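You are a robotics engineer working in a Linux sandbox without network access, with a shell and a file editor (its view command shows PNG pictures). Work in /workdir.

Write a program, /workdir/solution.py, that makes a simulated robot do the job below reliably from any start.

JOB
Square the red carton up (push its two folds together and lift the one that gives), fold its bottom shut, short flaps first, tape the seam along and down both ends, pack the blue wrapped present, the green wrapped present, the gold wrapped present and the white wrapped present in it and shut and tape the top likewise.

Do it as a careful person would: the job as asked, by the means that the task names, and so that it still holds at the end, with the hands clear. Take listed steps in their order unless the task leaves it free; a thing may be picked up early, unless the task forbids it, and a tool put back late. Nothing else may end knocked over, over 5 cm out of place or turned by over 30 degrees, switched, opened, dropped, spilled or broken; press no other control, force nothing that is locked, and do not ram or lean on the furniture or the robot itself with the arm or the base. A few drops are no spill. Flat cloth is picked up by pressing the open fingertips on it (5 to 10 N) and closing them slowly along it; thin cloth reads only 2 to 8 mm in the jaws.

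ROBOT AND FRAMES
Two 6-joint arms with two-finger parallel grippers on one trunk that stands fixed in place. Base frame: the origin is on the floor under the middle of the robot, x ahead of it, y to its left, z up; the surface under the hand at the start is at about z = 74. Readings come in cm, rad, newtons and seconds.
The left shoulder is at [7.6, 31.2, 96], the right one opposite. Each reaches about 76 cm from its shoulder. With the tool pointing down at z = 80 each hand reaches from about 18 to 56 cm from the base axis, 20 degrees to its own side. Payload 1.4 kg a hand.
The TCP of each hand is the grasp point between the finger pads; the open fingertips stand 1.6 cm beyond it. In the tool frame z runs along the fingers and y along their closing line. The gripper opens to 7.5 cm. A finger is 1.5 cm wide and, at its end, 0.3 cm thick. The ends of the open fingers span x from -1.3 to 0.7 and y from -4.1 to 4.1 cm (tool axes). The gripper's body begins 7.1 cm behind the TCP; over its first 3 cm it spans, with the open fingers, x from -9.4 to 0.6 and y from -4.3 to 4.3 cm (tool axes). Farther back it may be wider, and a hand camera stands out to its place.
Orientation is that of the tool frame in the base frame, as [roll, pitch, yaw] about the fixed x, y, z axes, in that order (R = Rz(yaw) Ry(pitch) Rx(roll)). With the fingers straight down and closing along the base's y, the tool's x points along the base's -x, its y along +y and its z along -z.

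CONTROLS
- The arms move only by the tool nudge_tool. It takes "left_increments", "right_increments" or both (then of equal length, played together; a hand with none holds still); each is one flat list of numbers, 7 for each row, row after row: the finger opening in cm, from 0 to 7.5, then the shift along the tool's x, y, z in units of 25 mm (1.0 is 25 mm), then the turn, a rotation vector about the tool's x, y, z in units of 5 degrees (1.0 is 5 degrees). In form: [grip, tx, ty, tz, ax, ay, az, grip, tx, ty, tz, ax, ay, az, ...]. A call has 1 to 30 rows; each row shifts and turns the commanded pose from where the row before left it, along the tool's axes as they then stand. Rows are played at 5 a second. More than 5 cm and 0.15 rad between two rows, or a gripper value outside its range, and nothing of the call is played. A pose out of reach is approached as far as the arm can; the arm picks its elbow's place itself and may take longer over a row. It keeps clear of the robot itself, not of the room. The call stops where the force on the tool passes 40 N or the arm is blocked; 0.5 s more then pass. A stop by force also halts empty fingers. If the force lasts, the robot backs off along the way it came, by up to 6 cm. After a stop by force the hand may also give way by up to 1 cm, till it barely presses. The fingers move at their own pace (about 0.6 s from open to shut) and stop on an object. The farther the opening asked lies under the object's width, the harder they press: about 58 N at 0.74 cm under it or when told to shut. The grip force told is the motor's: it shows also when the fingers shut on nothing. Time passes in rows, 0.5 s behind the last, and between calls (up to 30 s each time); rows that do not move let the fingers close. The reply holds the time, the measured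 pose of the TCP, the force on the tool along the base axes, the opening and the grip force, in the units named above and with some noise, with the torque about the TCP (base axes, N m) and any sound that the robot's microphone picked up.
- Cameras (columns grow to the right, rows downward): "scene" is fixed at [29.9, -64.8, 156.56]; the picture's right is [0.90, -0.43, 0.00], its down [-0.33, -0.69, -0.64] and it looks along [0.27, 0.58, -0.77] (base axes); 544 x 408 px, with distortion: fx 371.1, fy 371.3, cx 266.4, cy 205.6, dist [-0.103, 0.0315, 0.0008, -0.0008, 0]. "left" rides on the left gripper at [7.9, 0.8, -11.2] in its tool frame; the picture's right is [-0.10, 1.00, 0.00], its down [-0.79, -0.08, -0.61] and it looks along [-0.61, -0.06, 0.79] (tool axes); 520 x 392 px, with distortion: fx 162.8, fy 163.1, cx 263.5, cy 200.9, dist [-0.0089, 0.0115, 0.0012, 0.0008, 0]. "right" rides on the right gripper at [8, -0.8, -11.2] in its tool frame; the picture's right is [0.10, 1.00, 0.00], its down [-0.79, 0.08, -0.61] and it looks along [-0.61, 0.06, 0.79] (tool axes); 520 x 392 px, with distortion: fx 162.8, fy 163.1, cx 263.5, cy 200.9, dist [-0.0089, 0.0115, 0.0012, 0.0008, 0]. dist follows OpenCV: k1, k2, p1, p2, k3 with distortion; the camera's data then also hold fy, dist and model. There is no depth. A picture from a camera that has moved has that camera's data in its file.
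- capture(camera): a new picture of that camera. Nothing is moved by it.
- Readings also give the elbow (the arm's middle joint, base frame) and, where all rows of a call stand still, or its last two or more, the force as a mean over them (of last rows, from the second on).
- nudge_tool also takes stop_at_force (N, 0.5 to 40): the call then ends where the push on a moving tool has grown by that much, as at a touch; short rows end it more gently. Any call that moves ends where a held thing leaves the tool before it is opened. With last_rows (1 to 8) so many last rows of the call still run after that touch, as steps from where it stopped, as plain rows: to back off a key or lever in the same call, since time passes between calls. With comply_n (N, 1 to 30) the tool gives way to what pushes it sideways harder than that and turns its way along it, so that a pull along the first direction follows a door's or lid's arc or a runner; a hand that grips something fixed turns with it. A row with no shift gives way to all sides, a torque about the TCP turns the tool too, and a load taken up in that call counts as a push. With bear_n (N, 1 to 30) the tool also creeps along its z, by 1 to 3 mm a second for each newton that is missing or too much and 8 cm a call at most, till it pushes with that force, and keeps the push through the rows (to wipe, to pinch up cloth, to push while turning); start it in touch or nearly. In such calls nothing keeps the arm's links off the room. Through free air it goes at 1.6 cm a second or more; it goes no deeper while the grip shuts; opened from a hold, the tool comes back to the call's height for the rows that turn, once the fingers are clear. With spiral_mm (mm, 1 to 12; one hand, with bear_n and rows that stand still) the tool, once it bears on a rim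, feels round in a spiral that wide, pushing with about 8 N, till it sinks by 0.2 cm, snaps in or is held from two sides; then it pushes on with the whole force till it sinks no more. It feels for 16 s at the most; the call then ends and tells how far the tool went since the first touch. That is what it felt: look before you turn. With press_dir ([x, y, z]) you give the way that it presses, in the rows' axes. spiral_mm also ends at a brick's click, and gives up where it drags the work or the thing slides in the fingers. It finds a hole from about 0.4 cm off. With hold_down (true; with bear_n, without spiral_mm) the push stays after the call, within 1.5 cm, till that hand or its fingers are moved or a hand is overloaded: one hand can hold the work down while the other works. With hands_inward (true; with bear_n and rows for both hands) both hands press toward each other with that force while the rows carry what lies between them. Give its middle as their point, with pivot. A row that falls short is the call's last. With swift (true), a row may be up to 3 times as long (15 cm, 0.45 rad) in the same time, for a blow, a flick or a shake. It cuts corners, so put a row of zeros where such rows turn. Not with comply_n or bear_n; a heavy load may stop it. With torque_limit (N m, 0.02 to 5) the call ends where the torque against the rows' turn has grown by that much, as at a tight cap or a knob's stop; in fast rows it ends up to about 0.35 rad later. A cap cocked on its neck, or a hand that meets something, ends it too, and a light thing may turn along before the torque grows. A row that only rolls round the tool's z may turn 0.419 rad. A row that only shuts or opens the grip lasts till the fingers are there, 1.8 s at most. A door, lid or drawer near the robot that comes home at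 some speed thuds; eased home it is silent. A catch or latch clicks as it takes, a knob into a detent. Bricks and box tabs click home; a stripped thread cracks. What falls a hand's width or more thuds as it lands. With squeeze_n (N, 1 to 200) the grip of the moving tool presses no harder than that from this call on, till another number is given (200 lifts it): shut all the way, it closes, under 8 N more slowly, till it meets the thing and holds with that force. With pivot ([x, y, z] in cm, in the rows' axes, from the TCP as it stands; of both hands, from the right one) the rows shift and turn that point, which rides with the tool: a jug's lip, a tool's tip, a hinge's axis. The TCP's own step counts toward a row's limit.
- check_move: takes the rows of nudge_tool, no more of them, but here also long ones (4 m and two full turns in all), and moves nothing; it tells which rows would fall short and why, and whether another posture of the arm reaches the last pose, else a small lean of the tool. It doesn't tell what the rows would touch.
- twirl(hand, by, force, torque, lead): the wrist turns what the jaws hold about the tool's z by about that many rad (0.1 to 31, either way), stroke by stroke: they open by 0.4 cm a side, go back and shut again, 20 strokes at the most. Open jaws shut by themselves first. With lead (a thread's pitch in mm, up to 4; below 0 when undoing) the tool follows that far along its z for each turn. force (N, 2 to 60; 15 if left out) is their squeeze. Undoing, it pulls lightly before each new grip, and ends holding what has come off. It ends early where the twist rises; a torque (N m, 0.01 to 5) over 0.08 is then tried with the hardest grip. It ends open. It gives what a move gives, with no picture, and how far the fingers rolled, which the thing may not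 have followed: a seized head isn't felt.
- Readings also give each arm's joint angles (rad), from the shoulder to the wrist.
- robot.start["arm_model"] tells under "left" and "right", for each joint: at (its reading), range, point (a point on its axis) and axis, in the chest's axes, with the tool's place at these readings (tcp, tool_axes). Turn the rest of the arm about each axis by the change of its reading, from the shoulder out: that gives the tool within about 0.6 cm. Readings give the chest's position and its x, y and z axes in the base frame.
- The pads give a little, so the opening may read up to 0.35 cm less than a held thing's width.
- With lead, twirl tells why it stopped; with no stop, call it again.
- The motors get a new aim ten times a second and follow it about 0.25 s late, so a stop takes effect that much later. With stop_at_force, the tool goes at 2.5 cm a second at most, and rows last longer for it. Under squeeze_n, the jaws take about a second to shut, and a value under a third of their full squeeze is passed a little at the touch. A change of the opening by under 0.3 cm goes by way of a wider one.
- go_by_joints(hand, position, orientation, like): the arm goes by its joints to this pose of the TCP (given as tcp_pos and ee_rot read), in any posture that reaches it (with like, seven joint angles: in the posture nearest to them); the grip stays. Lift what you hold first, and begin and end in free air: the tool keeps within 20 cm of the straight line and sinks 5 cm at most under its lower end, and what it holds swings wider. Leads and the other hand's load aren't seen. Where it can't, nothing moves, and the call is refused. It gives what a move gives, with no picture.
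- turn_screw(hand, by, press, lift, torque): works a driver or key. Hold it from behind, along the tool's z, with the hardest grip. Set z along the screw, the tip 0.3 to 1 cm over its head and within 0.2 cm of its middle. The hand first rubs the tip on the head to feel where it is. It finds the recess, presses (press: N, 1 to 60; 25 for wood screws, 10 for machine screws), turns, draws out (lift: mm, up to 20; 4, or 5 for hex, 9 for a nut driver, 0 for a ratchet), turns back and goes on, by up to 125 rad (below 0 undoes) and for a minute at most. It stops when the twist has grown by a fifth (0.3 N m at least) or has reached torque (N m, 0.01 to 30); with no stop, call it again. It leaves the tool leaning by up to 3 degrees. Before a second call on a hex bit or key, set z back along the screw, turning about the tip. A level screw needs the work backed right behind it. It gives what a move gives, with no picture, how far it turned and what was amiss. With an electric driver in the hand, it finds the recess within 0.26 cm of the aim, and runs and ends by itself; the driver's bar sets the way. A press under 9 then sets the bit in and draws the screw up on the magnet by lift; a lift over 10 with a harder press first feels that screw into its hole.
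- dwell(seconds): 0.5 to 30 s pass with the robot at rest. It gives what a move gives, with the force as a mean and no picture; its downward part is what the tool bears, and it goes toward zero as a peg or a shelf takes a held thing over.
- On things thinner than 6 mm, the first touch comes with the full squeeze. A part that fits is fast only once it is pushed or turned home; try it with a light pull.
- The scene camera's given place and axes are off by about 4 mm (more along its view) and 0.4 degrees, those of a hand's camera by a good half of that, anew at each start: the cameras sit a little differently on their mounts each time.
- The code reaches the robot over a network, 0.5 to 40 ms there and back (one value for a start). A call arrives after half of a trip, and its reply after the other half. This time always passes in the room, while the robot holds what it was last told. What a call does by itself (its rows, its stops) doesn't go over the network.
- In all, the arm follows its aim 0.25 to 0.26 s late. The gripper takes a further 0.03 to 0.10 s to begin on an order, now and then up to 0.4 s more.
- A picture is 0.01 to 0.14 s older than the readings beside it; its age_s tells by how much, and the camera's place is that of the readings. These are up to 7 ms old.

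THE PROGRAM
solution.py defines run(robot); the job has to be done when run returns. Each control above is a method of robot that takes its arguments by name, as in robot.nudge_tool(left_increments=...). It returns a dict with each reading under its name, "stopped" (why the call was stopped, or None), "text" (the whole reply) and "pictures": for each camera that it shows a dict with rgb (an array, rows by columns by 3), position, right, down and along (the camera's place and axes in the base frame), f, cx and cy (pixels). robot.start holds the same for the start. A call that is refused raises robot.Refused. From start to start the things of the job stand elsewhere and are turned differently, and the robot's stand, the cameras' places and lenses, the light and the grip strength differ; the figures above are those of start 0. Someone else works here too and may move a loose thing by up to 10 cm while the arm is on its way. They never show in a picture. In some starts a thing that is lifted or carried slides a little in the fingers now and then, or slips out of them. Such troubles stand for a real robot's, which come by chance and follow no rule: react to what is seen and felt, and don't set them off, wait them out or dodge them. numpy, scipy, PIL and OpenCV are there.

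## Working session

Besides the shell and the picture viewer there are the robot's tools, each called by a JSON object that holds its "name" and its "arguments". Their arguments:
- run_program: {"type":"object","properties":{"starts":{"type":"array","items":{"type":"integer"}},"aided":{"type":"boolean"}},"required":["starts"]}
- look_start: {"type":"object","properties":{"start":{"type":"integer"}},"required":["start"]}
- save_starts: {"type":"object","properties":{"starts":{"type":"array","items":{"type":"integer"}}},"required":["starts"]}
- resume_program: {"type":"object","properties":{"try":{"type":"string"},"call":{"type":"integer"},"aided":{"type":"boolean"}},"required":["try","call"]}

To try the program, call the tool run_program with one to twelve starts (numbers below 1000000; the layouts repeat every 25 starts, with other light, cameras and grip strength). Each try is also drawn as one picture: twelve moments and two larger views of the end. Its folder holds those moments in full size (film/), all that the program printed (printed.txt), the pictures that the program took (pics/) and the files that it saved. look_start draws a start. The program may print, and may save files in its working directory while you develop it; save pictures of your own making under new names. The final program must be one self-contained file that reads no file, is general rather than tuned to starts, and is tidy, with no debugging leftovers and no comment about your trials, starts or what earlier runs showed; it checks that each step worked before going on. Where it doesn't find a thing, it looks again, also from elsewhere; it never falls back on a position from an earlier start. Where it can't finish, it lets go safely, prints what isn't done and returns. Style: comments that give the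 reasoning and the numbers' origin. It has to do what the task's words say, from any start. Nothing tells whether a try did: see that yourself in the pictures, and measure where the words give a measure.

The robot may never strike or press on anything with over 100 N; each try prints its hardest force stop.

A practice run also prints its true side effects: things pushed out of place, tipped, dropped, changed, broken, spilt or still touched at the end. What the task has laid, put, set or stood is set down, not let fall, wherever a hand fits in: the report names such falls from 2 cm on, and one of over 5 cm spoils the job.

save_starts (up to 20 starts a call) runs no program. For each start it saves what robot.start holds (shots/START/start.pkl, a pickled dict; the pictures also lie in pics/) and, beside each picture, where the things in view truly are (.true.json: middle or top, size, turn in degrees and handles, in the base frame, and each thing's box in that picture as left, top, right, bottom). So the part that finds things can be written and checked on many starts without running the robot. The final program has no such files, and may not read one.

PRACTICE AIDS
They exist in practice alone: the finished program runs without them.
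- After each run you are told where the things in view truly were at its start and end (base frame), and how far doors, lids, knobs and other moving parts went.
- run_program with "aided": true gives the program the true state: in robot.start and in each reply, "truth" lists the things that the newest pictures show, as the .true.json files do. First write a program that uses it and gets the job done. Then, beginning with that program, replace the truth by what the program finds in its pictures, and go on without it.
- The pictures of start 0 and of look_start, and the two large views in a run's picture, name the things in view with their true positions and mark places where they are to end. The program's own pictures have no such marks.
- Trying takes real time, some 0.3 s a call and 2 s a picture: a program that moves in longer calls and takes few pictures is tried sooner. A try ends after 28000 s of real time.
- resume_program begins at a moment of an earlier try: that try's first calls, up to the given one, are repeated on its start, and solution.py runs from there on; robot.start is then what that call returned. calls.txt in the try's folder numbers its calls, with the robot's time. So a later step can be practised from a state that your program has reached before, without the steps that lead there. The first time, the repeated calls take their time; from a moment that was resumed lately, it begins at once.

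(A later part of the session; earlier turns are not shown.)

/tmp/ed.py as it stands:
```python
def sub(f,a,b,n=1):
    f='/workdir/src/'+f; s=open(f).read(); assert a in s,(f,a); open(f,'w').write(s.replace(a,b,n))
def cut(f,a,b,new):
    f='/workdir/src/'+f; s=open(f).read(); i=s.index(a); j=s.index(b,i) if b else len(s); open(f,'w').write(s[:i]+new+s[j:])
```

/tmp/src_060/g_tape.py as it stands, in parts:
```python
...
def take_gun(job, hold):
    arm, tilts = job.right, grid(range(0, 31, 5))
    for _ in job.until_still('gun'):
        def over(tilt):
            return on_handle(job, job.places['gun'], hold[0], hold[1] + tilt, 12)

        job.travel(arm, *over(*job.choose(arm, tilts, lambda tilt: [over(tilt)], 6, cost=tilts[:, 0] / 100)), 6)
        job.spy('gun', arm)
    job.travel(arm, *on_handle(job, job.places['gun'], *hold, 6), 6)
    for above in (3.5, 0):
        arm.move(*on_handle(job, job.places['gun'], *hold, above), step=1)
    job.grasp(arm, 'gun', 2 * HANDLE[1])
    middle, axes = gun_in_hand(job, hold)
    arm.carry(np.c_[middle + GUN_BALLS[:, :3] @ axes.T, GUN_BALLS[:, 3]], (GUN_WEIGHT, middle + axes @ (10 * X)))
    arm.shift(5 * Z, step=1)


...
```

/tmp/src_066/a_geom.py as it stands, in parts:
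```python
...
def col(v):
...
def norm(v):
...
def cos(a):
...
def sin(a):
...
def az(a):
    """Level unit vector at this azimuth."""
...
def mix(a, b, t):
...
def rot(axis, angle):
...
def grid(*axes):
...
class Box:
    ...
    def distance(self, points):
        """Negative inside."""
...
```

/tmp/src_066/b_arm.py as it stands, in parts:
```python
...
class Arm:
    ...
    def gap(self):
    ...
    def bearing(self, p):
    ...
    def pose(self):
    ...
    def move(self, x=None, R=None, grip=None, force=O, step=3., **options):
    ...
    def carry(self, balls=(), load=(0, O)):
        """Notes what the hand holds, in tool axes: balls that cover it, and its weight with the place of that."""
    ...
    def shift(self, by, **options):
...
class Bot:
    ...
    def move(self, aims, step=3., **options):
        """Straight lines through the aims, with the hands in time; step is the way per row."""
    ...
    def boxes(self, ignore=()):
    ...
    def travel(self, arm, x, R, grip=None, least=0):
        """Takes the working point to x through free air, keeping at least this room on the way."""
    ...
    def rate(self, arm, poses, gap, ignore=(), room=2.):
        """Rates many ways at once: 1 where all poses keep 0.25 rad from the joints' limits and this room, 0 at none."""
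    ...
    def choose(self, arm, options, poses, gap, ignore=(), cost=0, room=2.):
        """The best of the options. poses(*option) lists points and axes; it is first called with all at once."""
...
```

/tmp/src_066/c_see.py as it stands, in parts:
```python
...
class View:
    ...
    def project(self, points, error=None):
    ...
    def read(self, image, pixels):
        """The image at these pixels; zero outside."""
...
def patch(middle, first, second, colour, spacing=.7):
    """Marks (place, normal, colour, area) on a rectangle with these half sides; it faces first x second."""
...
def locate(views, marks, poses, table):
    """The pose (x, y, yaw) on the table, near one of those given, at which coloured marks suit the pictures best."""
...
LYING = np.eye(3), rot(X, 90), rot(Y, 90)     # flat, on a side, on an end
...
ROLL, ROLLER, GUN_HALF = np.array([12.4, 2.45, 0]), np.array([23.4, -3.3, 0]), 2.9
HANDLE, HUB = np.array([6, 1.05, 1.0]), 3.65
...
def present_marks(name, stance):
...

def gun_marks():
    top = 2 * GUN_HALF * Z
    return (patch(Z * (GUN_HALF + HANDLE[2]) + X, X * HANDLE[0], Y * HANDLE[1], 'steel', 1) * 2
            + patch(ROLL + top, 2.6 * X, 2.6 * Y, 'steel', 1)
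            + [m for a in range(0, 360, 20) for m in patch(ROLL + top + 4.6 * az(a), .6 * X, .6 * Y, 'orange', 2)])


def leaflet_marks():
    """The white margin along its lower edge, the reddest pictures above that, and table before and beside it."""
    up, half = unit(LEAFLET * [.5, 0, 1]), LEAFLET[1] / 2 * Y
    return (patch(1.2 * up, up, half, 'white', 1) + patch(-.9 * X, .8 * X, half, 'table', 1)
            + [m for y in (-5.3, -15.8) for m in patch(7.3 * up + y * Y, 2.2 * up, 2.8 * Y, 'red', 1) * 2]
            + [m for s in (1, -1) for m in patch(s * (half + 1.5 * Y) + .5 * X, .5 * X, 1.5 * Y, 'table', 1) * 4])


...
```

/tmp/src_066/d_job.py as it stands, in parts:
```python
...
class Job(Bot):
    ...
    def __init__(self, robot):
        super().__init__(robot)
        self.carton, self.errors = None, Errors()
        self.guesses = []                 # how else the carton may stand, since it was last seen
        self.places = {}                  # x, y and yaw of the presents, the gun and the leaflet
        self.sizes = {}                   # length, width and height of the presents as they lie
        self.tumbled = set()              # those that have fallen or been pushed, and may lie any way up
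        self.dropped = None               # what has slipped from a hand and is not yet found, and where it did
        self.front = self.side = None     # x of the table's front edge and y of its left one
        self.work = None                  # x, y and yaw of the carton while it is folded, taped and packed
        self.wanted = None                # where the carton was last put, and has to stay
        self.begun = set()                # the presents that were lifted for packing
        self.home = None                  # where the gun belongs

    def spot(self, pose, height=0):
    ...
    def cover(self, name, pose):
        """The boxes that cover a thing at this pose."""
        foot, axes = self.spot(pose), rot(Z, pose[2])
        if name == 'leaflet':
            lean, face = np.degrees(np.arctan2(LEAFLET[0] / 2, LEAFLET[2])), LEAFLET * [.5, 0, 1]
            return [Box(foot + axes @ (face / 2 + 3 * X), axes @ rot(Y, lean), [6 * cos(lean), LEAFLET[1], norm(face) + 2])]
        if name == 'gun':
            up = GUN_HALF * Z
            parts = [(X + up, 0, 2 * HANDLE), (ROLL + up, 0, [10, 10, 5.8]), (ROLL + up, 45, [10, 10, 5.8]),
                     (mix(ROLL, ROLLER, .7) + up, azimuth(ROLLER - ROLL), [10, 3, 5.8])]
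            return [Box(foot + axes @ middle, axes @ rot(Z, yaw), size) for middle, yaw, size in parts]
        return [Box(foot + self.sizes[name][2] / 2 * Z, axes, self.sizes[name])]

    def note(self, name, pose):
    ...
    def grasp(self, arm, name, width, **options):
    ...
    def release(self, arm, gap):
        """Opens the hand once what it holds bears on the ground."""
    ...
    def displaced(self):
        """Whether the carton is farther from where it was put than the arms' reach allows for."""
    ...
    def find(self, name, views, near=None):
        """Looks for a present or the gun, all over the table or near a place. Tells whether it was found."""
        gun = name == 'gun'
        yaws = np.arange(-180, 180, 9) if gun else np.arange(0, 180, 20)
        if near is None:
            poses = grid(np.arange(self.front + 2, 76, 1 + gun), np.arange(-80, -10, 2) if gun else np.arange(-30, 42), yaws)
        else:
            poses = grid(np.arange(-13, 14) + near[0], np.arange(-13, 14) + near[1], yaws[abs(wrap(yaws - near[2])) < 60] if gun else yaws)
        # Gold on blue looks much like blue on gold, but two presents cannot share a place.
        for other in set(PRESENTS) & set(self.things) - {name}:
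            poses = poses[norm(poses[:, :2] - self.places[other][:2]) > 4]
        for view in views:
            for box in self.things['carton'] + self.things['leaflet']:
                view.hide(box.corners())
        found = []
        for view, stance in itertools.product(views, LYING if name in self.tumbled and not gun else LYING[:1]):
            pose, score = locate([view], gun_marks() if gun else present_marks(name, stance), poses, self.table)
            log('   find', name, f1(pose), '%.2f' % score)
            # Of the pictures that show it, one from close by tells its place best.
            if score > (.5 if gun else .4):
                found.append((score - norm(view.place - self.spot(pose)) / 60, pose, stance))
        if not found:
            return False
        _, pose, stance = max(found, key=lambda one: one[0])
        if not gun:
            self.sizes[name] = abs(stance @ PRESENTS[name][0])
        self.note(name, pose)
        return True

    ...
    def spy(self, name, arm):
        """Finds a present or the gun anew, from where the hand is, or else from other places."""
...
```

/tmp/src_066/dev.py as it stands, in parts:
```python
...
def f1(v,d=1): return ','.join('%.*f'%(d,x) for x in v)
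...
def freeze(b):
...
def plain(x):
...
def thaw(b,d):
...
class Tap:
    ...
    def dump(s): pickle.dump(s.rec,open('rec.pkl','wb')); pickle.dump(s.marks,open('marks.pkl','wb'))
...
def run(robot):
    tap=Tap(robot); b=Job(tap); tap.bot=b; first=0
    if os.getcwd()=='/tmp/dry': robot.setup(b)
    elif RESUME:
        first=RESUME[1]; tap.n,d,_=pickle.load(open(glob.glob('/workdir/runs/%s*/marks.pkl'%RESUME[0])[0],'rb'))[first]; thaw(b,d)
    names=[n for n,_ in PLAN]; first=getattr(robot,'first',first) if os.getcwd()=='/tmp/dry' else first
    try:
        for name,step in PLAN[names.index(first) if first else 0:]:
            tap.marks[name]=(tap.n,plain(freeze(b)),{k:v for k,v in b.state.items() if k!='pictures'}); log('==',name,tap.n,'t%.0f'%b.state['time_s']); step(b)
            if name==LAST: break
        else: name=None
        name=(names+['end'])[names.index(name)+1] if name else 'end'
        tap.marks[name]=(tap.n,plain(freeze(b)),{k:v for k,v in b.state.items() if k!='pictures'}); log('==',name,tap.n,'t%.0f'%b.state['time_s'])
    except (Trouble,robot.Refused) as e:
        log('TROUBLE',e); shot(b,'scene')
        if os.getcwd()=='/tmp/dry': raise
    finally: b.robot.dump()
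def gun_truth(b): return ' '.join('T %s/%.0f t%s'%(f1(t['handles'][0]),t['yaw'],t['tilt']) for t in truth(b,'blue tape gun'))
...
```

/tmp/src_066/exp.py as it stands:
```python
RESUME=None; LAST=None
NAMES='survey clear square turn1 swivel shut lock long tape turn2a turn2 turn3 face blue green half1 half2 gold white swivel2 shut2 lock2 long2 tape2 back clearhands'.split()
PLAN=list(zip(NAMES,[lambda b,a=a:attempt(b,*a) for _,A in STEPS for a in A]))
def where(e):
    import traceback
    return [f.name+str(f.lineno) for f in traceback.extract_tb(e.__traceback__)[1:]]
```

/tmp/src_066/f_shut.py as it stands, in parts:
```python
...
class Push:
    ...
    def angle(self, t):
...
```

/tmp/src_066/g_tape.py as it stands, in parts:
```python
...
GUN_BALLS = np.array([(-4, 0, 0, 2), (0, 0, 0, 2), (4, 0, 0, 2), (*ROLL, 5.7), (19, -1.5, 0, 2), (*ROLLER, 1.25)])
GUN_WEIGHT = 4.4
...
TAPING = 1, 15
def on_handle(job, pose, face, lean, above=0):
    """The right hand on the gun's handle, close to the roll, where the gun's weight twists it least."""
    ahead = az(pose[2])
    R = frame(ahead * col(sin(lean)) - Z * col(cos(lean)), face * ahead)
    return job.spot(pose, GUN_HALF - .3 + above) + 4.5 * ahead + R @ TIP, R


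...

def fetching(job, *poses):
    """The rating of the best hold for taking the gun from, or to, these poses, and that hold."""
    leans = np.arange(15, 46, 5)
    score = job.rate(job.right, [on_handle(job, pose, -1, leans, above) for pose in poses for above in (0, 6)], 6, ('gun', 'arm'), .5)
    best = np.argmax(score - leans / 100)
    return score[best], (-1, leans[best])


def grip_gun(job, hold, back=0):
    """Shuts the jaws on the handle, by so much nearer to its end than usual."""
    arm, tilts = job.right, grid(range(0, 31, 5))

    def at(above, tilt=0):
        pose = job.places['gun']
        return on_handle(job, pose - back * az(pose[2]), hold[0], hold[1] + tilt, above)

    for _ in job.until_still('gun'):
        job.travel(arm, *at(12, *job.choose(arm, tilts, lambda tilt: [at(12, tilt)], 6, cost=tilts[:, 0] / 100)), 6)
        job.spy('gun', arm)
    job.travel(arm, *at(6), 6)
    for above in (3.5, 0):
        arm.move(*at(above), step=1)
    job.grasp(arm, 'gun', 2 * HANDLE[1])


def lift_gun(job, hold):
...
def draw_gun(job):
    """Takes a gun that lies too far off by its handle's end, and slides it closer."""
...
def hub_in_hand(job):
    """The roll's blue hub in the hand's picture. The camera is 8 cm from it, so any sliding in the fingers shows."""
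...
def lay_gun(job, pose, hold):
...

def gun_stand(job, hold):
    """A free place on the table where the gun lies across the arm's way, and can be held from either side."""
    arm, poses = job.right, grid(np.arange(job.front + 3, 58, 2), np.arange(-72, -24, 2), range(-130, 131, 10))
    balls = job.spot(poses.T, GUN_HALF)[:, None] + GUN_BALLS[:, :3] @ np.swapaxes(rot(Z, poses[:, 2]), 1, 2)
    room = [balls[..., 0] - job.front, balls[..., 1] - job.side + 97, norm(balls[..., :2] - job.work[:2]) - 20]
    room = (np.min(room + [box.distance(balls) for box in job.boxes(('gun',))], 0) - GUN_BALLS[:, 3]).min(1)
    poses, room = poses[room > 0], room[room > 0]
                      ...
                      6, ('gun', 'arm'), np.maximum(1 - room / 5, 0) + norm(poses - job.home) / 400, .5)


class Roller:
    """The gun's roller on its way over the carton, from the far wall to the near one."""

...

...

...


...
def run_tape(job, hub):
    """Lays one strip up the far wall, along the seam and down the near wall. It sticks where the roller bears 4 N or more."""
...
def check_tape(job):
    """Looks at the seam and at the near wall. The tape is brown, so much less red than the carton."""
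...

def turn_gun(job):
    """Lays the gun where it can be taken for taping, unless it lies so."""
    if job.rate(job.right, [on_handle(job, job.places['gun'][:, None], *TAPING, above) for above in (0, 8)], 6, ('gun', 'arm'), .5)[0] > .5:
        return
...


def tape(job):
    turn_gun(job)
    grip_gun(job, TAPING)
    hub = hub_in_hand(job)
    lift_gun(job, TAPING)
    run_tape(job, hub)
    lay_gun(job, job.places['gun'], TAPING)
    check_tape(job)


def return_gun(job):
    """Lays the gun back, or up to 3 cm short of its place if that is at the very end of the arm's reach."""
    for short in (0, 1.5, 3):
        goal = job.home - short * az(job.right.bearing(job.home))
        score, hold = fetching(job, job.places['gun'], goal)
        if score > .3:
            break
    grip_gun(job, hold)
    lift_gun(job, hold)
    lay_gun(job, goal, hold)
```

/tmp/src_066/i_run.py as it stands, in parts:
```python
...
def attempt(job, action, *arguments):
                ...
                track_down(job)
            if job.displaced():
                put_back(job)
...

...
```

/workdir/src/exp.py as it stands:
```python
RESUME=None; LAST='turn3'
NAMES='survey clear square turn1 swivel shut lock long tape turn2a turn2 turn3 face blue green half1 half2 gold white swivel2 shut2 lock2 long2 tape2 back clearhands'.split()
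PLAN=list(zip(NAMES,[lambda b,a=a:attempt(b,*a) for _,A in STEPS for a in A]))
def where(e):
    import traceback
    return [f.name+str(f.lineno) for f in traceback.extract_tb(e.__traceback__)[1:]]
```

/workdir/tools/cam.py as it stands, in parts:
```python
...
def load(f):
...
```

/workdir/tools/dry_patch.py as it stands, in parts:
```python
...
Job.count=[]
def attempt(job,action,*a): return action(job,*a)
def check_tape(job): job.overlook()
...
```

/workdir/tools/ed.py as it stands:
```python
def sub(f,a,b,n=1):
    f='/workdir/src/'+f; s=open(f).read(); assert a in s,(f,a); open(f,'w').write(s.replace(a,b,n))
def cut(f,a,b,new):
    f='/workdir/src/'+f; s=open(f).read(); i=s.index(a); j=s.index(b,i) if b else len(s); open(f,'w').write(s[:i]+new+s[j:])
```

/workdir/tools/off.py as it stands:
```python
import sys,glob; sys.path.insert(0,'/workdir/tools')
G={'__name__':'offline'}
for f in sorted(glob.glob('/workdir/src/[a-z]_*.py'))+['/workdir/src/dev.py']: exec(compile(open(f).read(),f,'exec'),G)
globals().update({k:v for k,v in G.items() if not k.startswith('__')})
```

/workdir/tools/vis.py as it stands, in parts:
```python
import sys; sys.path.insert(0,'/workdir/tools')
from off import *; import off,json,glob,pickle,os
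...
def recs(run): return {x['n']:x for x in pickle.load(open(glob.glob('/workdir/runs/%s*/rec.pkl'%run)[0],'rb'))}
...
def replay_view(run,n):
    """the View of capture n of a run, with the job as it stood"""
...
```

View /workdir/view/a.jpg

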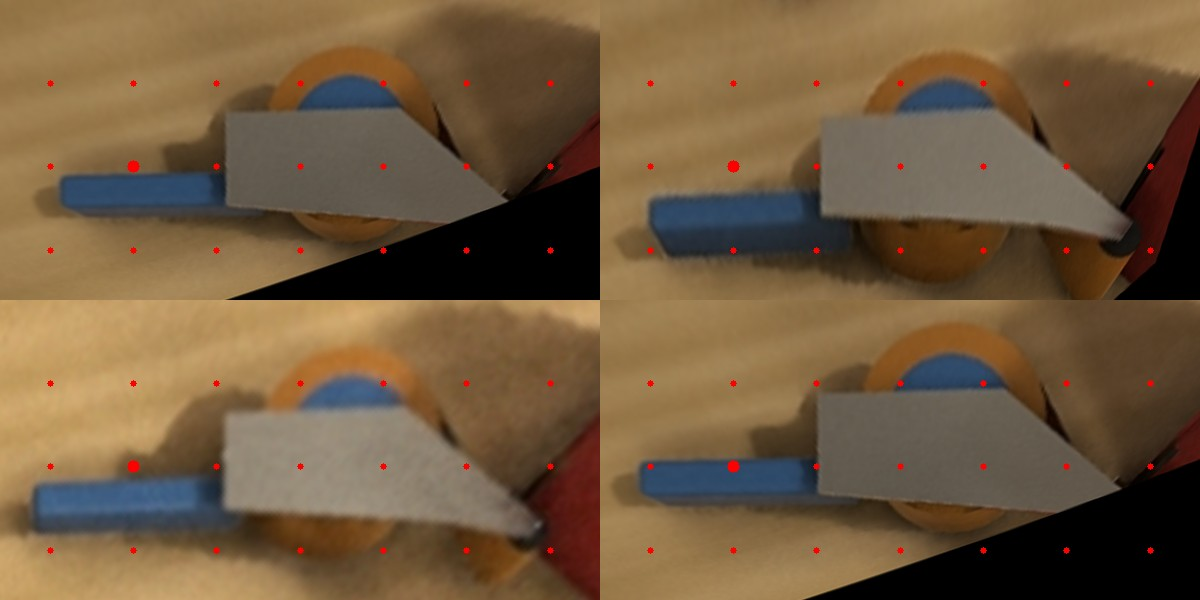

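```bash
cd /workdir && cat > /tmp/flip.py <<'E'
import sys; sys.path.insert(0,'/workdir/tools')
from vis import *
j,v=replay_view('066_start124',266); job=j; arm=j.right
print(job.front,job.side,job.home,job.places)
def swung(pose,face,lean,angle,above=0):
    x,R=on_handle(job,pose,face,lean,above)
    return x+az(pose[2])*col(20-28*cos(angle))+28*Z*col(sin(angle)),R
poses=grid(np.arange(job.front+3,62,3),np.arange(-72,-24,3),range(-180,180,15))
balls = job.spot(poses.T, GUN_HALF)[:, None] + GUN_BALLS[:, :3] @ np.swapaxes(rot(Z, poses[:, 2]), 1, 2)
room = [balls[..., 0] - job.front, balls[..., 1] - job.side + 97, norm(balls[..., :2] - job.work[:2]) - 20]
room = (np.min(room + [box.distance(balls) for box in job.boxes(('gun',))], 0) - GUN_BALLS[:, 3]).min(1)
poses=poses[room>0]; print(len(poses))
r=lambda P: job.rate(arm,P,3,('gun','arm'),1)
for face in (1,-1):
    low=np.max([r([swung(poses.T,face,l,0),swung(poses.T,face,l,0,6)]) for l in (-20,0,15,30,45)],0)
    HL=(-45,-30,-15,0,15,30,45)
    hi=np.array([r([swung(poses.T,face,l,90,3),swung(poses.T,face,l,60)]) for l in HL]); high=hi.max(0)
    tap=r([on_handle(job,poses.T,1,15,a) for a in (0,8)]); fet=np.max([r([on_handle(job,poses.T,-1,l,a) for a in (0,8)]) for l in (15,25,35,45)],0)
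    for nm,s in (('arc',np.minimum(low,high)),('arc+fetch',np.min([low,high,fet],0)),('arc+tap',np.min([low,high,tap],0)),('all',np.min([low,high,tap,fet],0))):
        k=np.argsort(-s)[:4]; print(face,nm,(s>.4).sum(),[(f1(poses[i],0),round(s[i],2),HL[hi[:,i].argmax()]) for i in k])
# pick-up map
for y in (-62,-50,-38):
  for x in (36,44,52,60):
    P=grid([x],[y],range(-180,180,20)); out=[]
    S=[]
    for face in (1,-1):
        low=np.max([r([swung(P.T,face,l,0),swung(P.T,face,l,0,6)]) for l in (-20,0,15,30,45)],0)
        high=np.max([r([swung(P.T,face,l,0,31),swung(P.T,face,l,0,20)]) for l in HL],0); S.append(np.minimum(low,high))
    print(x,y,' '.join('%s%d'%('+-'[np.argmax(s)],min(9,10*max(s))) if max(s)>0 else '..' for s in np.array(S).T))
E
python3 /tmp/flip.py
```

```text
24.433566254294533 18.85 [ 39.4  -57.42 -17.  ] {'leaflet': array([ 70.08, -23.57,  -7.5 ]), 'gun': array([ 37.31, -60.08,  28.7 ]), 'blue': array([29.93,  3.  , 45.  ]), 'green': array([39.55, 11.35, 12.75]), 'gold': array([29.93, 13.5 , 60.  ]), 'white': array([52.43, 12.  , 45.  ])}
1570
1 arc 127 [('42,-54,135', np.float64(0.98), -45), ('45,-57,120', np.float64(0.98), -45), ('51,-48,-180', np.float64(0.98), -45), ('48,-45,165', np.float64(0.98), -45)]
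1 arc+fetch 19 [('30,-57,45', np.float64(0.74), 45), ('42,-39,-105', np.float64(0.71), 45), ('39,-51,60', np.float64(0.67), 45), ('42,-51,-120', np.float64(0.66), 45)]
1 arc+tap 28 [('42,-51,135', np.float64(0.85), -45), ('45,-45,150', np.float64(0.8), -45), ('39,-57,120', np.float64(0.74), -45), ('30,-57,45', np.float64(0.74), 45)]
1 all 19 [('30,-57,45', np.float64(0.74), 45), ('42,-39,-105', np.float64(0.71), 45), ('39,-51,60', np.float64(0.67), 45), ('42,-51,-120', np.float64(0.66), 45)]
-1 arc 103 [('30,-51,45', np.float64(1.0), 45), ('30,-48,-90', np.float64(1.0), 45), ('30,-51,15', np.float64(1.0), 45), ('30,-48,-75', np.float64(1.0), 45)]
-1 arc+fetch 103 [('30,-42,-60', np.float64(1.0), 45), ('30,-39,-45', np.float64(1.0), 45), ('30,-39,-60', np.float64(1.0), 45), ('30,-39,-75', np.float64(1.0), 45)]
-1 arc+tap 37 [('30,-54,30', np.float64(1.0), 45), ('30,-51,30', np.float64(1.0), 45), ('33,-54,45', np.float64(1.0), 45), ('30,-51,45', np.float64(1.0), 45)]
-1 all 37 [('30,-54,30', np.float64(1.0), 45), ('33,-54,45', np.float64(1.0), 45), ('33,-51,45', np.float64(1.0), 45), ('36,-48,-105', np.float64(1.0), 45)]
36 -62 +9 -8 .. .. -9 -9 -9 -9 -9 -9 +0 .. -1 +9 +9 +9 +9 +9
44 -62 +2 -2 .. .. +5 -9 -9 -9 -9 -9 +4 .. .. -2 +3 +9 +9 +9
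52 -62 .. .. .. .. .. .. -7 -9 -9 -0 +0 .. .. .. .. .. .. ..
60 -62 .. .. .. .. .. .. .. .. .. .. .. .. .. .. .. .. .. ..
36 -50 +9 +9 -4 .. +1 -9 -9 -9 -9 -9 +9 .. .. -9 +9 +9 +9 +9
44 -50 +9 +9 -7 .. .. -9 -9 -9 -9 -9 -9 .. .. -3 +9 +9 +9 +9
52 -50 +7 +0 -4 .. .. +7 -9 -9 -9 -9 -9 .. .. .. -0 +3 +9 +9
60 -50 .. .. .. .. .. .. .. -5 -9 -4 .. .. .. .. .. .. .. ..
36 -38 +9 +9 +9 -2 .. .. -9 -9 -9 -9 -9 +6 .. .. -9 +9 +9 +9
44 -38 +9 +9 +9 -5 .. +0 -9 -9 -9 -9 -9 -9 .. .. -8 +9 +9 +9
52 -38 +9 +9 +7 -2 .. .. -0 -9 -9 -9 -9 -9 .. .. -1 +7 +9 +9
60 -38 .. .. .. .. .. .. +1 -7 -9 -9 -9 .. .. .. .. .. .. ..
```

```bash
cd /workdir && python3 - <<'E'
import sys; sys.path.insert(0,'tools')
from ed import *
cut('c_see.py','def gun_marks():','def leaflet_marks','''def gun_marks(up):
    """The gun lies with its roll up (1), or after a fall with its grey plate up (-1). That hides most of the roll."""
    top, mirror = 2 * GUN_HALF * Z, np.array([1, up, 1])
    handle = patch(Z * (GUN_HALF + HANDLE[2] - .6 * (up < 0)) + X * up, X * HANDLE[0] * (.8 + .2 * up), Y * HANDLE[1], 'steel', 1)
    middle = patch(ROLL + top, 2.6 * X, 2.6 * Y, 'steel', 1) if up > 0 else patch(top + 11 * X - .4 * Y, 5 * X, 2.6 * Y, 'white', 1.4)
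    rim = [(ROLL + top + 4.6 * az(a)) * mirror for a in (range(0, 360, 20) if up > 0 else range(30, 151, 10))]
    return 2 * handle + middle + [mark for spot in rim for mark in patch(spot, .6 * X, .6 * Y, 'orange', 2)]


''')
sub('d_job.py',"""        self.dropped = None  ""","""        self.gun_up = 1                   # see gun_marks
        self.dropped = None  """)
sub('d_job.py',"""        self.home = None  ""","""        self.strip = False                # whether a strip of tape was laid and is not yet looked at
        self.home = None  """)
sub('d_job.py',"""            return [Box(foot + axes @ middle, axes @ rot(Z, yaw), size) for middle, yaw, size in parts]""",
"""            return [Box(foot + axes @ (middle * [1, self.gun_up, 1]), axes @ rot(Z, yaw * self.gun_up), size) for middle, yaw, size in parts]""")
sub('d_job.py',"""        for view, stance in itertools.product(views, LYING if name in self.tumbled and not gun else LYING[:1]):
            pose, score = locate([view], gun_marks() if gun else present_marks(name, stance), poses, self.table)""",
"""        for view, stance in itertools.product(views, ((1, -1) if gun else LYING)[:None if name in self.tumbled else 1]):
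            pose, score = locate([view], gun_marks(stance) if gun else present_marks(name, stance), poses, self.table)""")
sub('d_job.py',"""        if not gun:
            self.sizes""","""        if gun:
            self.gun_up = stance
        else:
            self.sizes""")
cut('g_tape.py','def fetching(','def grip_gun','''def fetching(job, *poses):
    """The rating of the best hold for taking the gun from, or to, these poses, and that hold."""
    holds = np.vstack([grid([-1], range(15, 46, 5)), TAPING])
    score = job.rate(job.right, [on_handle(job, pose, *holds.T, above) for pose in poses for above in (0, 6)], 6, ('gun', 'arm'), .5)
    best = np.argmax(score - holds @ [.2, .01])
    return score[best], holds[best]


''')
sub('g_tape.py',"face * ahead)","col(face) * ahead)")
sub('g_tape.py',"def grip_gun(job, hold, back=0):","def grip_gun(job, hold, back=0, **options):")
sub('g_tape.py',"job.grasp(arm, 'gun', 2 * HANDLE[1])","job.grasp(arm, 'gun', 2 * HANDLE[1], **options)")
sub('g_tape.py',"grid(range(0, 31, 5))","grid(range(-30, 31, 5))")
sub('g_tape.py',"cost=tilts[:, 0] / 100","cost=abs(tilts[:, 0]) / 100")
cut('g_tape.py','def gun_stand(','class Roller','''def gun_stand(job, ways):
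    """A free place on the table for the gun, where the right hand can take up all of ways(pose)."""
    poses = grid(np.arange(job.front + 3, 58, 2), np.arange(-72, -24, 2), range(-180, 180, 10))
    balls = job.spot(poses.T, GUN_HALF)[:, None] + GUN_BALLS[:, :3] @ np.swapaxes(rot(Z, poses[:, 2]), 1, 2)
    room = [balls[..., 0] - job.front, balls[..., 1] - job.side + 97, norm(balls[..., :2] - job.work[:2]) - 20]
    room = (np.min(room + [box.distance(balls) for box in job.boxes(('gun',))], 0) - GUN_BALLS[:, 3]).min(1)
    poses, room = poses[room > 0], room[room > 0]
    return job.choose(job.right, poses, lambda *pose: ways(pose), 6, ('gun', 'arm'), np.maximum(1 - room / 5, 0) + norm(poses - job.home) / 400, .5)


def turn_gun(job):
    """Lays the gun across the arm's way, where it can be held from either side."""
    for _ in range(2):
        if fetching(job, job.places['gun'])[0] < .3:
            draw_gun(job)
    holds = fetching(job, job.places['gun'])[1], fetching(job, job.home)[1], TAPING
    stand = gun_stand(job, lambda pose: [on_handle(job, pose, *hold, above) for hold in holds for above in (0, 8)])
    grip_gun(job, holds[0])
    lift_gun(job, holds[0])
    lay_gun(job, stand, holds[0])


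def flip_gun(job):
    """Turns a gun that lies plate up end over end. Held lightly by the handle's middle, it swings between the fingertips."""
    arm, radius, light = job.right, ROLLER[0] + GUN_BALLS[-1, 3], 12

    def raised(pose, face, lean, angle, slide=0, above=0):
        """The gun rises about its roller, which slides towards the hand by this share of the way."""
        x, R = on_handle(job, pose, face, mix(lean, -45 * face, angle / 70), above + radius * sin(angle))
        return x + az(pose[2]) * col(radius * (1 - cos(angle)) * (1 - slide) - 4.5), R

    options, steps = grid((1, -1), (-15, 0, 15, 30, 45), (0, .5, 1)), ((0, 0), (30, 0), (60, 0), (90, 0), (90, 3))
    face, lean, slide = job.choose(arm, options, lambda face, lean, slide: [
        raised(job.places['gun'], face, lean, angle, slide, above) for angle, above in steps], 6, ('gun', 'arm'), options[:, 2] / 10, 1)
    hold = (-1, 30) if face > 0 else (1, -10)
    stand = gun_stand(job, lambda pose: [raised(pose, *hold, angle, 0, above) for angle, above in steps] + [on_handle(job, pose, *TAPING, 8)])
    grip_gun(job, (face, lean), 4.5, squeeze_n=light)
    job.move({arm: [raised(job.places['gun'], face, lean, angle, slide) for angle in range(10, 91, 10)]}, 1)
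    arm.shift(3 * Z, step=1)
    note(job, 'hangs', gun_truth(job))
    arm.move(squeeze_n=200)
    arm.carry([(*(-depth * Z @ arm.R), size) for depth, size in ((4, 2), (ROLL[0], 8), (ROLLER[0] - 2, 4))], (GUN_WEIGHT, O))
    job.travel(arm, *raised(stand, *hold, 90, 0, 3))
    arm.carry(load=(GUN_WEIGHT / 2, O))
    arm.move(*raised(stand, *hold, 90), step=.6, squeeze_n=light)
    for angles in ((80, 70), (60, 50, 40, 30), (20, 10, 3, 0)):
        job.move({arm: [raised(stand, *hold, angle) for angle in angles]}, 1)
        note(job, 'down', gun_truth(job), arm.gap())
    job.release(arm, 6)
    job.gun_up = 1
    job.note('gun', stand)
    arm.shift(7 * Z, step=1.5)
    job.spy('gun', arm)


''')
cut('g_tape.py','def turn_gun(job):\n    """Lays the gun where','def return_gun','''def tape(job):
    if not job.strip:
        if job.rate(job.right, [on_handle(job, job.places['gun'][:, None], *TAPING, above) for above in (0, 8)], 6, ('gun', 'arm'), .5)[0] < .5:
            turn_gun(job)
        grip_gun(job, TAPING)
        hub = hub_in_hand(job)
        lift_gun(job, TAPING)
        run_tape(job, hub)
        job.strip = True
        lay_gun(job, job.places['gun'], TAPING)
    job.strip = False
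    check_tape(job)


''')
cut('g_tape.py','    for short in (0, 1.5, 3):',None,'''    for short in (0, 1.5, 3):
        goal = job.home - short * az(job.right.bearing(job.home))
        if fetching(job, goal)[0] > .3:
            break
    if fetching(job, job.places['gun'], goal)[0] < min(fetching(job, goal)[0] - .05, .3):
        turn_gun(job)
    hold = fetching(job, job.places['gun'], goal)[1]
    grip_gun(job, hold)
    lift_gun(job, hold)
    lay_gun(job, goal, hold)
''')
sub('i_run.py',"""            if job.displaced():""","""            if job.gun_up < 0:
                flip_gun(job)
            if job.displaced():""")
E
cat > /tmp/gf.py <<'E'
import sys; sys.path.insert(0,'/workdir/tools')
from vis import *
off.G['log']=print
for n in (269,270,272,273,275,276,278,186,191,174):
    j,v=replay_view('066_start124',n); j.tumbled.add('gun'); j.things.pop('gun',None)
    print(n,j.find('gun',[v]),j.gun_up,j.places['gun'])
E
python3 /tmp/gf.py
```

```text
   find gun 45.4,-11.0,39.5 0.06
   find gun 49.9,-49.3,101.5 0.89
269 True -1 [ 49.85 -49.27 101.45]
   find gun 31.9,-14.5,-7.8 0.00
   find gun 49.6,-49.4,101.5 1.00
270 True -1 [ 49.55 -49.43 101.55]
   find gun 39.2,-11.3,104.9 0.04
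   find gun 49.0,-48.7,101.3 0.97
272 True -1 [ 49.   -48.72 101.3 ]
   find gun 27.4,-79.0,-145.3 0.00
   find gun 49.6,-49.3,100.8 1.00
273 True -1 [ 49.55 -49.28 100.8 ]
   find gun 28.4,-15.0,-108.3 0.00
   find gun 49.3,-49.7,102.0 0.99
275 True -1 [ 49.3  -49.7  102.05]
   find gun 49.6,-51.0,100.2 0.23
   find gun 25.5,-28.6,108.3 0.40
276 False 1 [ 37.31 -60.08  28.7 ]
   find gun 49.9,-51.1,-84.7 0.25
   find gun 49.9,-48.4,103.8 0.95
278 True -1 [ 49.86 -48.35 103.8 ]
   find gun 37.3,-60.1,28.7 1.00
   find gun 46.4,-49.7,133.5 0.50
186 True 1 [ 37.31 -60.08  28.7 ]
   find gun 46.4,-50.1,80.1 0.45
   find gun 47.2,-51.2,150.5 0.67
191 True -1 [ 47.23 -51.2  150.5 ]
   find gun 39.3,-58.1,-18.1 0.97
   find gun 29.6,-80.4,-29.1 0.40
174 True 1 [ 39.31 -58.07 -18.05]
```

```bash
cd /workdir && grep -h "find gun" runs/066_start*/log.txt runs/063_start*/log.txt | awk '{print int($4*10)/10}' | sort -n | uniq -c | tr '\n' ';'; python3 - <<'E'
import sys; sys.path.insert(0,'tools')
from ed import *
sub('d_job.py',"score > (.5 if gun else .4)","score > (.65 if gun else .4)")
sub('dev.py',"""        first=RESUME[1]; tap.n,d,_=pickle.load(open(glob.glob('/workdir/runs/%s*/marks.pkl'%RESUME[0])[0],'rb'))[first]; thaw(b,d)""",
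"""        first=RESUME[1]
        if len(RESUME)>2:
            tap.n=RESUME[2]-1; thaw(b,[x for x in pickle.load(open(glob.glob('/workdir/runs/%s*/rec.pkl'%RESUME[0])[0],'rb')) if x['n']==RESUME[2]][0]['job']); exec(SETUP)
        else: tap.n,d,_=pickle.load(open(glob.glob('/workdir/runs/%s*/marks.pkl'%RESUME[0])[0],'rb'))[first]; thaw(b,d)""")
sub('dev.py',"import sys\n","import sys\nSETUP=''\n")
E
sed -i "1s/.*/RESUME=('066_start124','tape',264); LAST='tape'; SETUP='b.strip=True'/" src/exp.py; cat src/[a-z]_*.py src/dev.py src/exp.py > solution.py
cat > /tmp/fd.py <<'E'
import sys,pickle; sys.path.insert(0,'/workdir/tools')
from vis import *
x=recs('066_start124')[264]; d=x['job']; 
j,v=replay_view('066_start124',264); j.dropped=None; j.gun_up=-1; j.strip=True; j.note('gun',[49.6,-49.3,101.5])
import os; os.makedirs('/workdir/runs/900_flip',exist_ok=True)
pickle.dump({'tape':(263,plain(freeze(j)),x)},open('/workdir/runs/900_flip/marks.pkl','wb'))
E
python3 /tmp/fd.py; sed -i "s/^def attempt(job,action,\*a): return action(job,\*a)/def attempt(job,action,*a):\n    if job.gun_up<0: flip_gun(job)\n    return action(job,*a)/" tools/dry_patch.py; tools/mk.sh 900_flip:tape
```

```text
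     84 0;     12 0.2;      2 0.6;      3 0.7;      4 0.8;     27 0.9;     44 1;900_flip:tape dry ok sim 39 cpu 1.8
####  900_flip:tape
   pick flip_gun right 0.96 [  1. -15.   1.]
   pick gun_stand right 1.00 [ 35.43 -56.    40.  ]
   pick grip_gun right 1.00 [0.]
```

```bash
cd /workdir && sed -i 's/score > (.65 if gun else .4)/score > (.6 if gun else .4)/' src/d_job.py && cat src/[a-z]_*.py src/dev.py src/exp.py > solution.py
```

```text
(no output)
```

{"name": "resume_program", "arguments": {"try": "066_start124", "call": 263, "aided": true}}

```text
start 124: the program ran to its end; ended at 549 s after 33 calls; force stops 0; side effects: none; picture: runs/068_start124/film.png
truly, at the start (base frame, cm): red carton middle [40.3, -21.3, 74.2], turned -77.0 degrees; wrapped present middle [34.2, -1.0, 75.9], turned 21.0 degrees; red carton inside top [36.0, -22.3, 82.3], turned -77.0 degrees; wrapped present middle [40.0, 11.4, 76.0], turned 12.0 degrees; wrapped present middle [50.2, 1.0, 75.7], turned -18.0 degrees; wrapped present middle [59.9, 5.1, 76.0], turned -115.0 degrees; red carton left bottom flap middle [31.2, -20.3, 74.8], turned to 0.0 degrees (shut 90.0, open 0.0); red carton front bottom flap middle [31.4, -23.3, 74.2], turned to 0.0 degrees (shut 90.0, open 0.0); red carton left wall middle [39.7, -18.3, 74.8], turned to 2.0 degrees (shut 90.0, open 0.0); red carton back bottom flap middle [35.0, -38.9, 75.1], turned to 0.0 degrees (shut 90.0, open 0.0); red carton left top flap middle [48.2, -16.4, 74.8], turned to 0.0 degrees (shut 90.0, open 0.0); red carton back wall middle [43.9, -36.9, 75.1], turned to 178.0 degrees (shut 90.0, open 0.0); red carton front top flap middle [49.3, -19.2, 74.2], turned to 0.0 degrees (shut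 90.0, open 0.0); red carton back top flap middle [52.8, -34.8, 75.1], turned to 0.0 degrees (shut 90.0, open 0.0); kettle switch middle [63.8, 46.3, 85.8], turned to 0.0 degrees (shut 0.0, open 14.0)
truly, at the end (base frame, cm): red carton middle [45.4, -5.9, 87.1], turned 145.0 degrees; wrapped present middle [30.2, 3.8, 75.9], turned 44.0 degrees; red carton inside top [40.7, -12.6, 91.6], turned 145.0 degrees; wrapped present middle [40.0, 11.4, 76.0], turned 12.0 degrees; wrapped present middle [30.7, 13.3, 75.7], turned 60.0 degrees; wrapped present middle [53.8, 11.0, 76.0], turned -135.0 degrees; red carton right bottom flap middle [35.2, -8.5, 91.8], turned to 90.0 degrees (shut 90.0, open 0.0); red carton back bottom flap middle [38.7, -16.3, 92.2], turned to 90.2 degrees (shut 90.0, open 0.0); red carton back wall middle [36.4, -19.6, 87.1], turned to 88.1 degrees (shut 90.0, open 0.0); red carton right wall middle [31.8, -6.3, 87.1], turned to 91.9 degrees (shut 90.0, open 0.0); red carton front bottom flap middle [43.0, -9.2, 92.2], turned to 90.3 degrees (shut 90.0, open 0.0); red carton left bottom flap middle [46.6, -17.0, 91.8], turned to 90.0 degrees (shut 90.0, open 0.0); red carton left wall middle [50.0, -19.2, 87.1], turned to 91.9 degrees (shut 90.0, open 0.0); red carton back top flap middle [36.4, -19.5, 78.0], turned to 0.6 degrees (shut 90.0, open 0.0); red carton right top flap middle [31.8, -6.3, 78.4], turned to -0.1 degrees (shut 90.0, open 0.0); red carton front top flap middle [45.3, -6.0, 78.0], turned to 1.5 degrees (shut 90.0, open 0.0)
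truly, parts that move: red carton left bottom flap turns from 90 (shut) to 0 (open) degrees: 0 at the start, 0 to 119.3 on the way, 90 at the end; red carton front bottom flap turns from 90 (shut) to 0 (open) degrees: 0 at the start, -0.3 to 90.3 on the way, 90.3 at the end; red carton left wall turns from 90 (shut) to 0 (open) degrees: 2 at the start, 2 to 135 on the way, 91.9 at the end; red carton back bottom flap turns from 90 (shut) to 0 (open) degrees: 0 at the start, 0 to 90.3 on the way, 90.2 at the end; red carton left top flap turns from 90 (shut) to 0 (open) degrees: 0 at the start, 0 to 0.9 on the way, 0.9 at the end; red carton back wall turns from 90 (shut) to 0 (open) degrees: 178 at the start, 45 to 178 on the way, 88.1 at the end; red carton front top flap turns from 90 (shut) to 0 (open) degrees: 0 at the start, 0 to 6.2 on the way, 1.5 at the end; red carton back top flap turns from 90 (shut) to 0 (open) degrees: 0 at the start, -1.4 to 4.9 on the way, 0.6 at the end
```

```bash
cd /workdir && cut -c1-170 runs/068_start124/log.txt
```

```text
== tape 263 t486
   pick hover right 1.00 [66.]
   find gun 45.2,-11.0,38.7 0.06
   find gun 49.7,-49.2,101.7 0.92
   find gun 46.4,-80.5,-91.3 0.00
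   find gun 49.6,-49.3,100.8 1.00
   pick flip_gun right 0.96 [  1. -15.   1.]
   pick gun_stand right 1.00 [ 35.43 -56.    40.  ]
   pick grip_gun right 1.00 [0.]
   find gun 49.6,-49.3,101.7 0.18
   find gun 49.6,-49.5,103.7 0.44
   pick hover right 1.00 [66.]
   find gun 42.0,-17.6,-129.2 0.02
   find gun 49.6,-49.5,103.3 0.97
   find gun 44.3,-14.9,-123.1 0.03
   find gun 49.9,-50.4,102.2 0.74
276 took gun gap 2.20 49.6,-49.5,103.3 T 50.6,-50.0,76.2/103 t176 T 40.9,-12.8,87.1/145 r92 bb90 fb90 lb90
278 hangs T 49.7,-50.2,102.2/112 t109 T 40.9,-12.8,87.1/145 r92 bb90 fb90 lb90
282 down T 49.1,-45.2,98.4/-143 t108 2.2 T 40.9,-12.8,87.1/145 r92 bb90 fb90 lb90 rb90
283 down T 39.7,-53.9,89.2/-138 t147 2.2 T 40.9,-12.8,87.1/145 r92 bb90 lb90
284 down T 37.1,-55.6,77.2/-140 t179 2.2 T 40.9,-12.8,87.1/145 r92 bb90 lb90
   find gun 22.0,-68.9,102.2 0.00
   find gun 38.4,-53.9,41.5 0.41
   pick hover right 1.00 [66.]
   find gun 35.6,-55.6,-160.8 0.17
   find gun 35.6,-56.2,-137.4 0.98
   find gun 36.5,-55.6,39.1 0.37
   find gun 36.4,-55.6,-140.8 0.60
296 see 40.3,-12.6,87.0/-35 r92 f90,90,90,90 q0.72 l -0.8,1.0,-0.7,-0.8,3.7,2.7 r -0.4,0.3,-0.7,2.1,2.3,1.1 T 40.9,-12.8,87.1/145 r92 bb90 fb90 lb90 rb90 
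   tape along the seam 33 33
   tape down the end 5 5
== turn2a 296 t548
```

View /workdir/runs/068_start124/film.png

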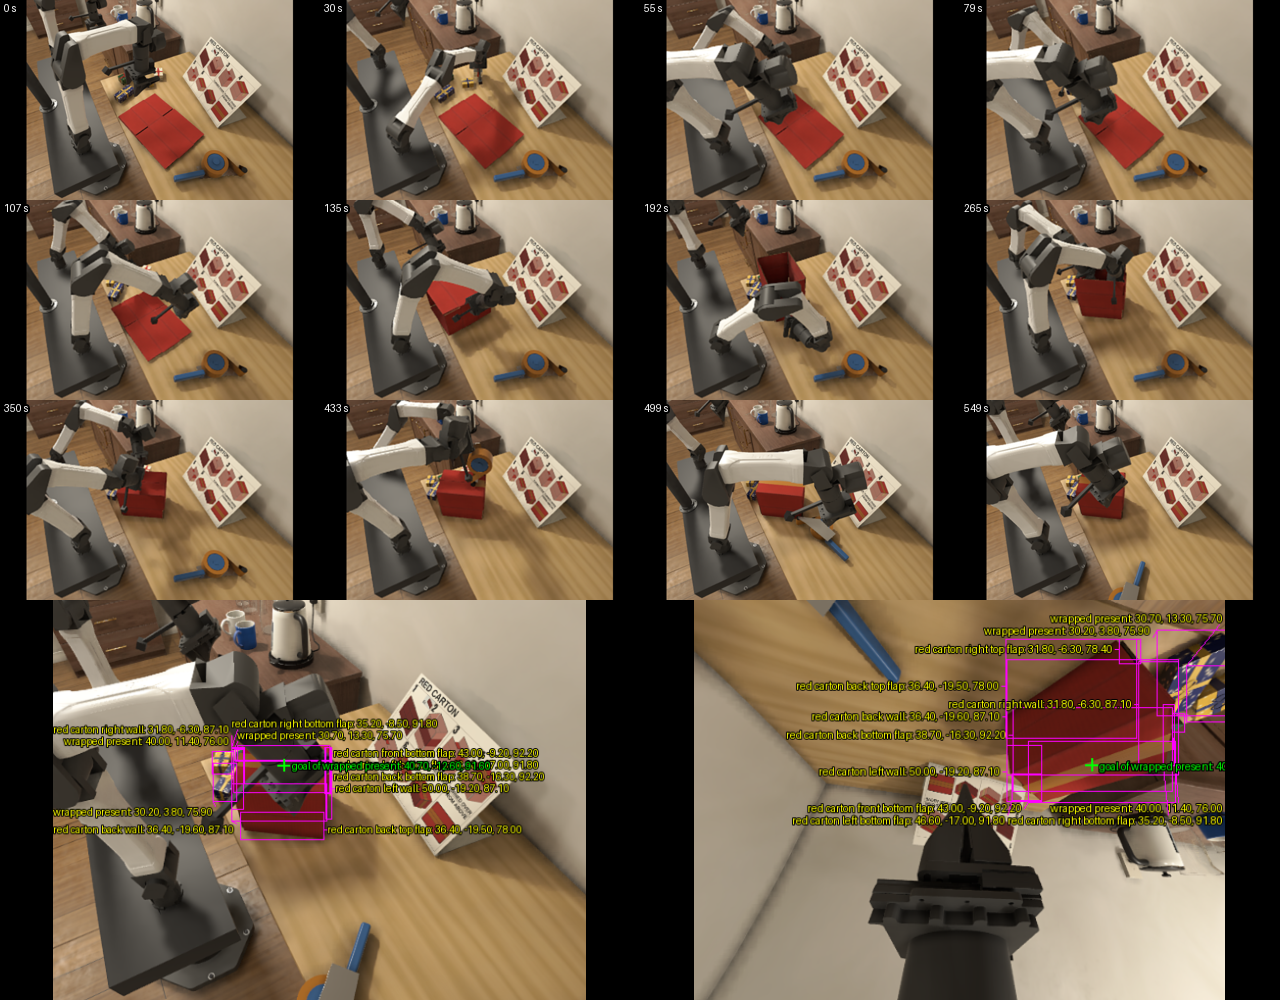

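```bash
cd /workdir && cat > /tmp/g2.py <<'E'
import sys; sys.path.insert(0,'/workdir/tools')
from vis import *
R=recs('068_start124')
for n in sorted(R):
    if R[n]['what']=='capture' and n<292:
        j,v=replay_view('068_start124',n)
        pose=(49.6,-49.5,103.3) if n<277 else (35.6,-56.2,-138)
        P=j.spot(pose,5.6)+grid((8,11,14),(-1,1),[0])@rot(Z,pose[2]).T
        px=v.project(P); print(n,R[n]['kw'],v.read(v.tint,px).mean(0),v.read(v.open,px).sum())
E
python3 /tmp/g2.py; python3 - <<'E'
import sys; sys.path.insert(0,'/workdir/tools')
from ed import *
cut('g_tape.py','def flip_gun(','class Roller','''def flip_gun(job):
    """Turns a gun that lies plate up end over end. Held lightly by the handle's middle, it swings between the fingertips."""
    arm, fallen, radius = job.right, job.places['gun'], ROLLER[0] + GUN_BALLS[-1, 3]
    # At this squeeze the pads let it swing to this angle. Over the top it is turned with a firm grip.
    light, top = 11, 72

    def raised(pose, face, lean, angle, slide=0, above=0):
        """The gun rises about its roller, which slides towards the hand by this share of the way."""
        x, R = on_handle(job, pose, face, mix(lean, 20 - 50 * face, angle / top), above + radius * sin(angle))
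        return x + az(pose[2]) * col(radius * (1 - cos(angle)) * (1 - slide) - 4.5), R

    options, steps = grid((1, -1), (-15, 0, 15, 30, 45), (0, .5, 1)), ((0, 0), (25, 0), (50, 0), (top, 0), (top, 6))
    face, lean, slide = job.choose(arm, options, lambda face, lean, slide: [
        raised(fallen, face, lean, angle, slide, above) for angle, above in steps], 6, ('gun', 'arm'), options[:, 2] / 10, 1)
    hold = (-1, 30) if face > 0 else (1, -10)
    stand = gun_stand(job, lambda pose: [raised(pose, *hold, angle, 0, above) for angle, above in steps] + [on_handle(job, pose, *TAPING, 8)])
    grip_gun(job, (face, lean), 4.5, squeeze_n=light)
    job.move({arm: [raised(job.places['gun'], face, lean, angle, slide) for angle in np.linspace(0, top, 8)[1:]]}, 1)
    arm.shift(6 * Z, step=1)
    note(job, 'hangs', gun_truth(job))
    down = (az(fallen[2]) * cos(top) - Z * sin(top)) @ arm.R
    arm.carry([(*(depth * down), size) for depth, size in ((4, 2), (ROLL[0], 8), (ROLLER[0] - 2, 4))], (GUN_WEIGHT, 10 * down))
    arm.move(squeeze_n=200)
    job.travel(arm, *raised(stand, *hold, top, 0, 6))
    note(job, 'over', gun_truth(job))
    arm.move(*raised(stand, *hold, top), step=1)
    arm.carry(load=(GUN_WEIGHT / 2, O))
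    for angles in ((64, 56), (48, 40, 30), (20, 10, 3, 0)):
        job.move({arm: [raised(stand, *hold, angle) for angle in angles]}, 1, squeeze_n=light)
        note(job, 'down', gun_truth(job), arm.gap())
    job.release(arm, 6)
    job.gun_up = 1
    job.note('gun', stand)
    arm.shift(7 * Z, step=1.5)
    job.spy('gun', arm)


''')
E
tools/mk.sh 900_flip:tape
```

```text
266 {'camera': 'right'} [-0.13  0.3  -0.13] 6
267 {'camera': 'scene'} [-0.13  0.29 -0.07] 6
269 {'camera': 'right'} [-0.05  0.1  -0.07] 2
271 {'camera': 'right'} [-0.14  0.31 -0.09] 6
272 {'camera': 'scene'} [-0.14  0.29 -0.06] 6
288 {'camera': 'right'} [-0.06  0.11 -0.06] 2
290 {'camera': 'right'} [-0.15  0.32 -0.08] 6
291 {'camera': 'scene'} [-0.05  0.1  -0.04] 2
900_flip:tape   line 1765 face, lean, slide = job.choose(arm, options, lambda face, lean, slide: [
  line 2501 sc=s.rate(arm,poses(*options.T),gap,ignore,room); k=np.argmax(sc-cost); log('   pick',sys._getframe(1+(os.getcwd()=='/tmp/dry')).f_code.co_n
  line 431 raise Trouble('no room or reach for the %s hand' % arm.name)
 Trouble('no room or reach for the right hand')
####  900_flip:tape
DRY why [m0.73 table/ball1 1.4] [m0.62 stand/ball22 5.8] [m0.39 stand/ball22 6.2] [m0.25 stand/ball22 6.4] [m-0.09 stand/ball22 6.3]
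   pick flip_gun right -0.36 [  1.  -15.    0.5]
```

```bash
cd /workdir && sed -i 's/20 - 50 \* face/18 - 60 * face/; s/(top, 0), (top, 6))/(top, 0), (top, 5))/; s/arm.shift(6 \* Z, step=1)\n    note(job, .hangs/XX/; s/top, 0, 6))/top, 0, 5))/' src/g_tape.py && python3 - <<'E'
import sys; sys.path.insert(0,'/workdir/tools')
from ed import *
sub('g_tape.py',"""    arm.shift(6 * Z, step=1)
    note(job, 'hangs'""","""    arm.shift(5 * Z, step=1)
    note(job, 'hangs'""")
E
tools/mk.sh 900_flip:tape
```

```text
900_flip:tape dry ok sim 39 cpu 1.5
####  900_flip:tape
   pick flip_gun right 0.88 [  1. -15.   1.]
   pick gun_stand right 0.99 [ 35.43 -68.    20.  ]
   pick grip_gun right 1.00 [0.]
```

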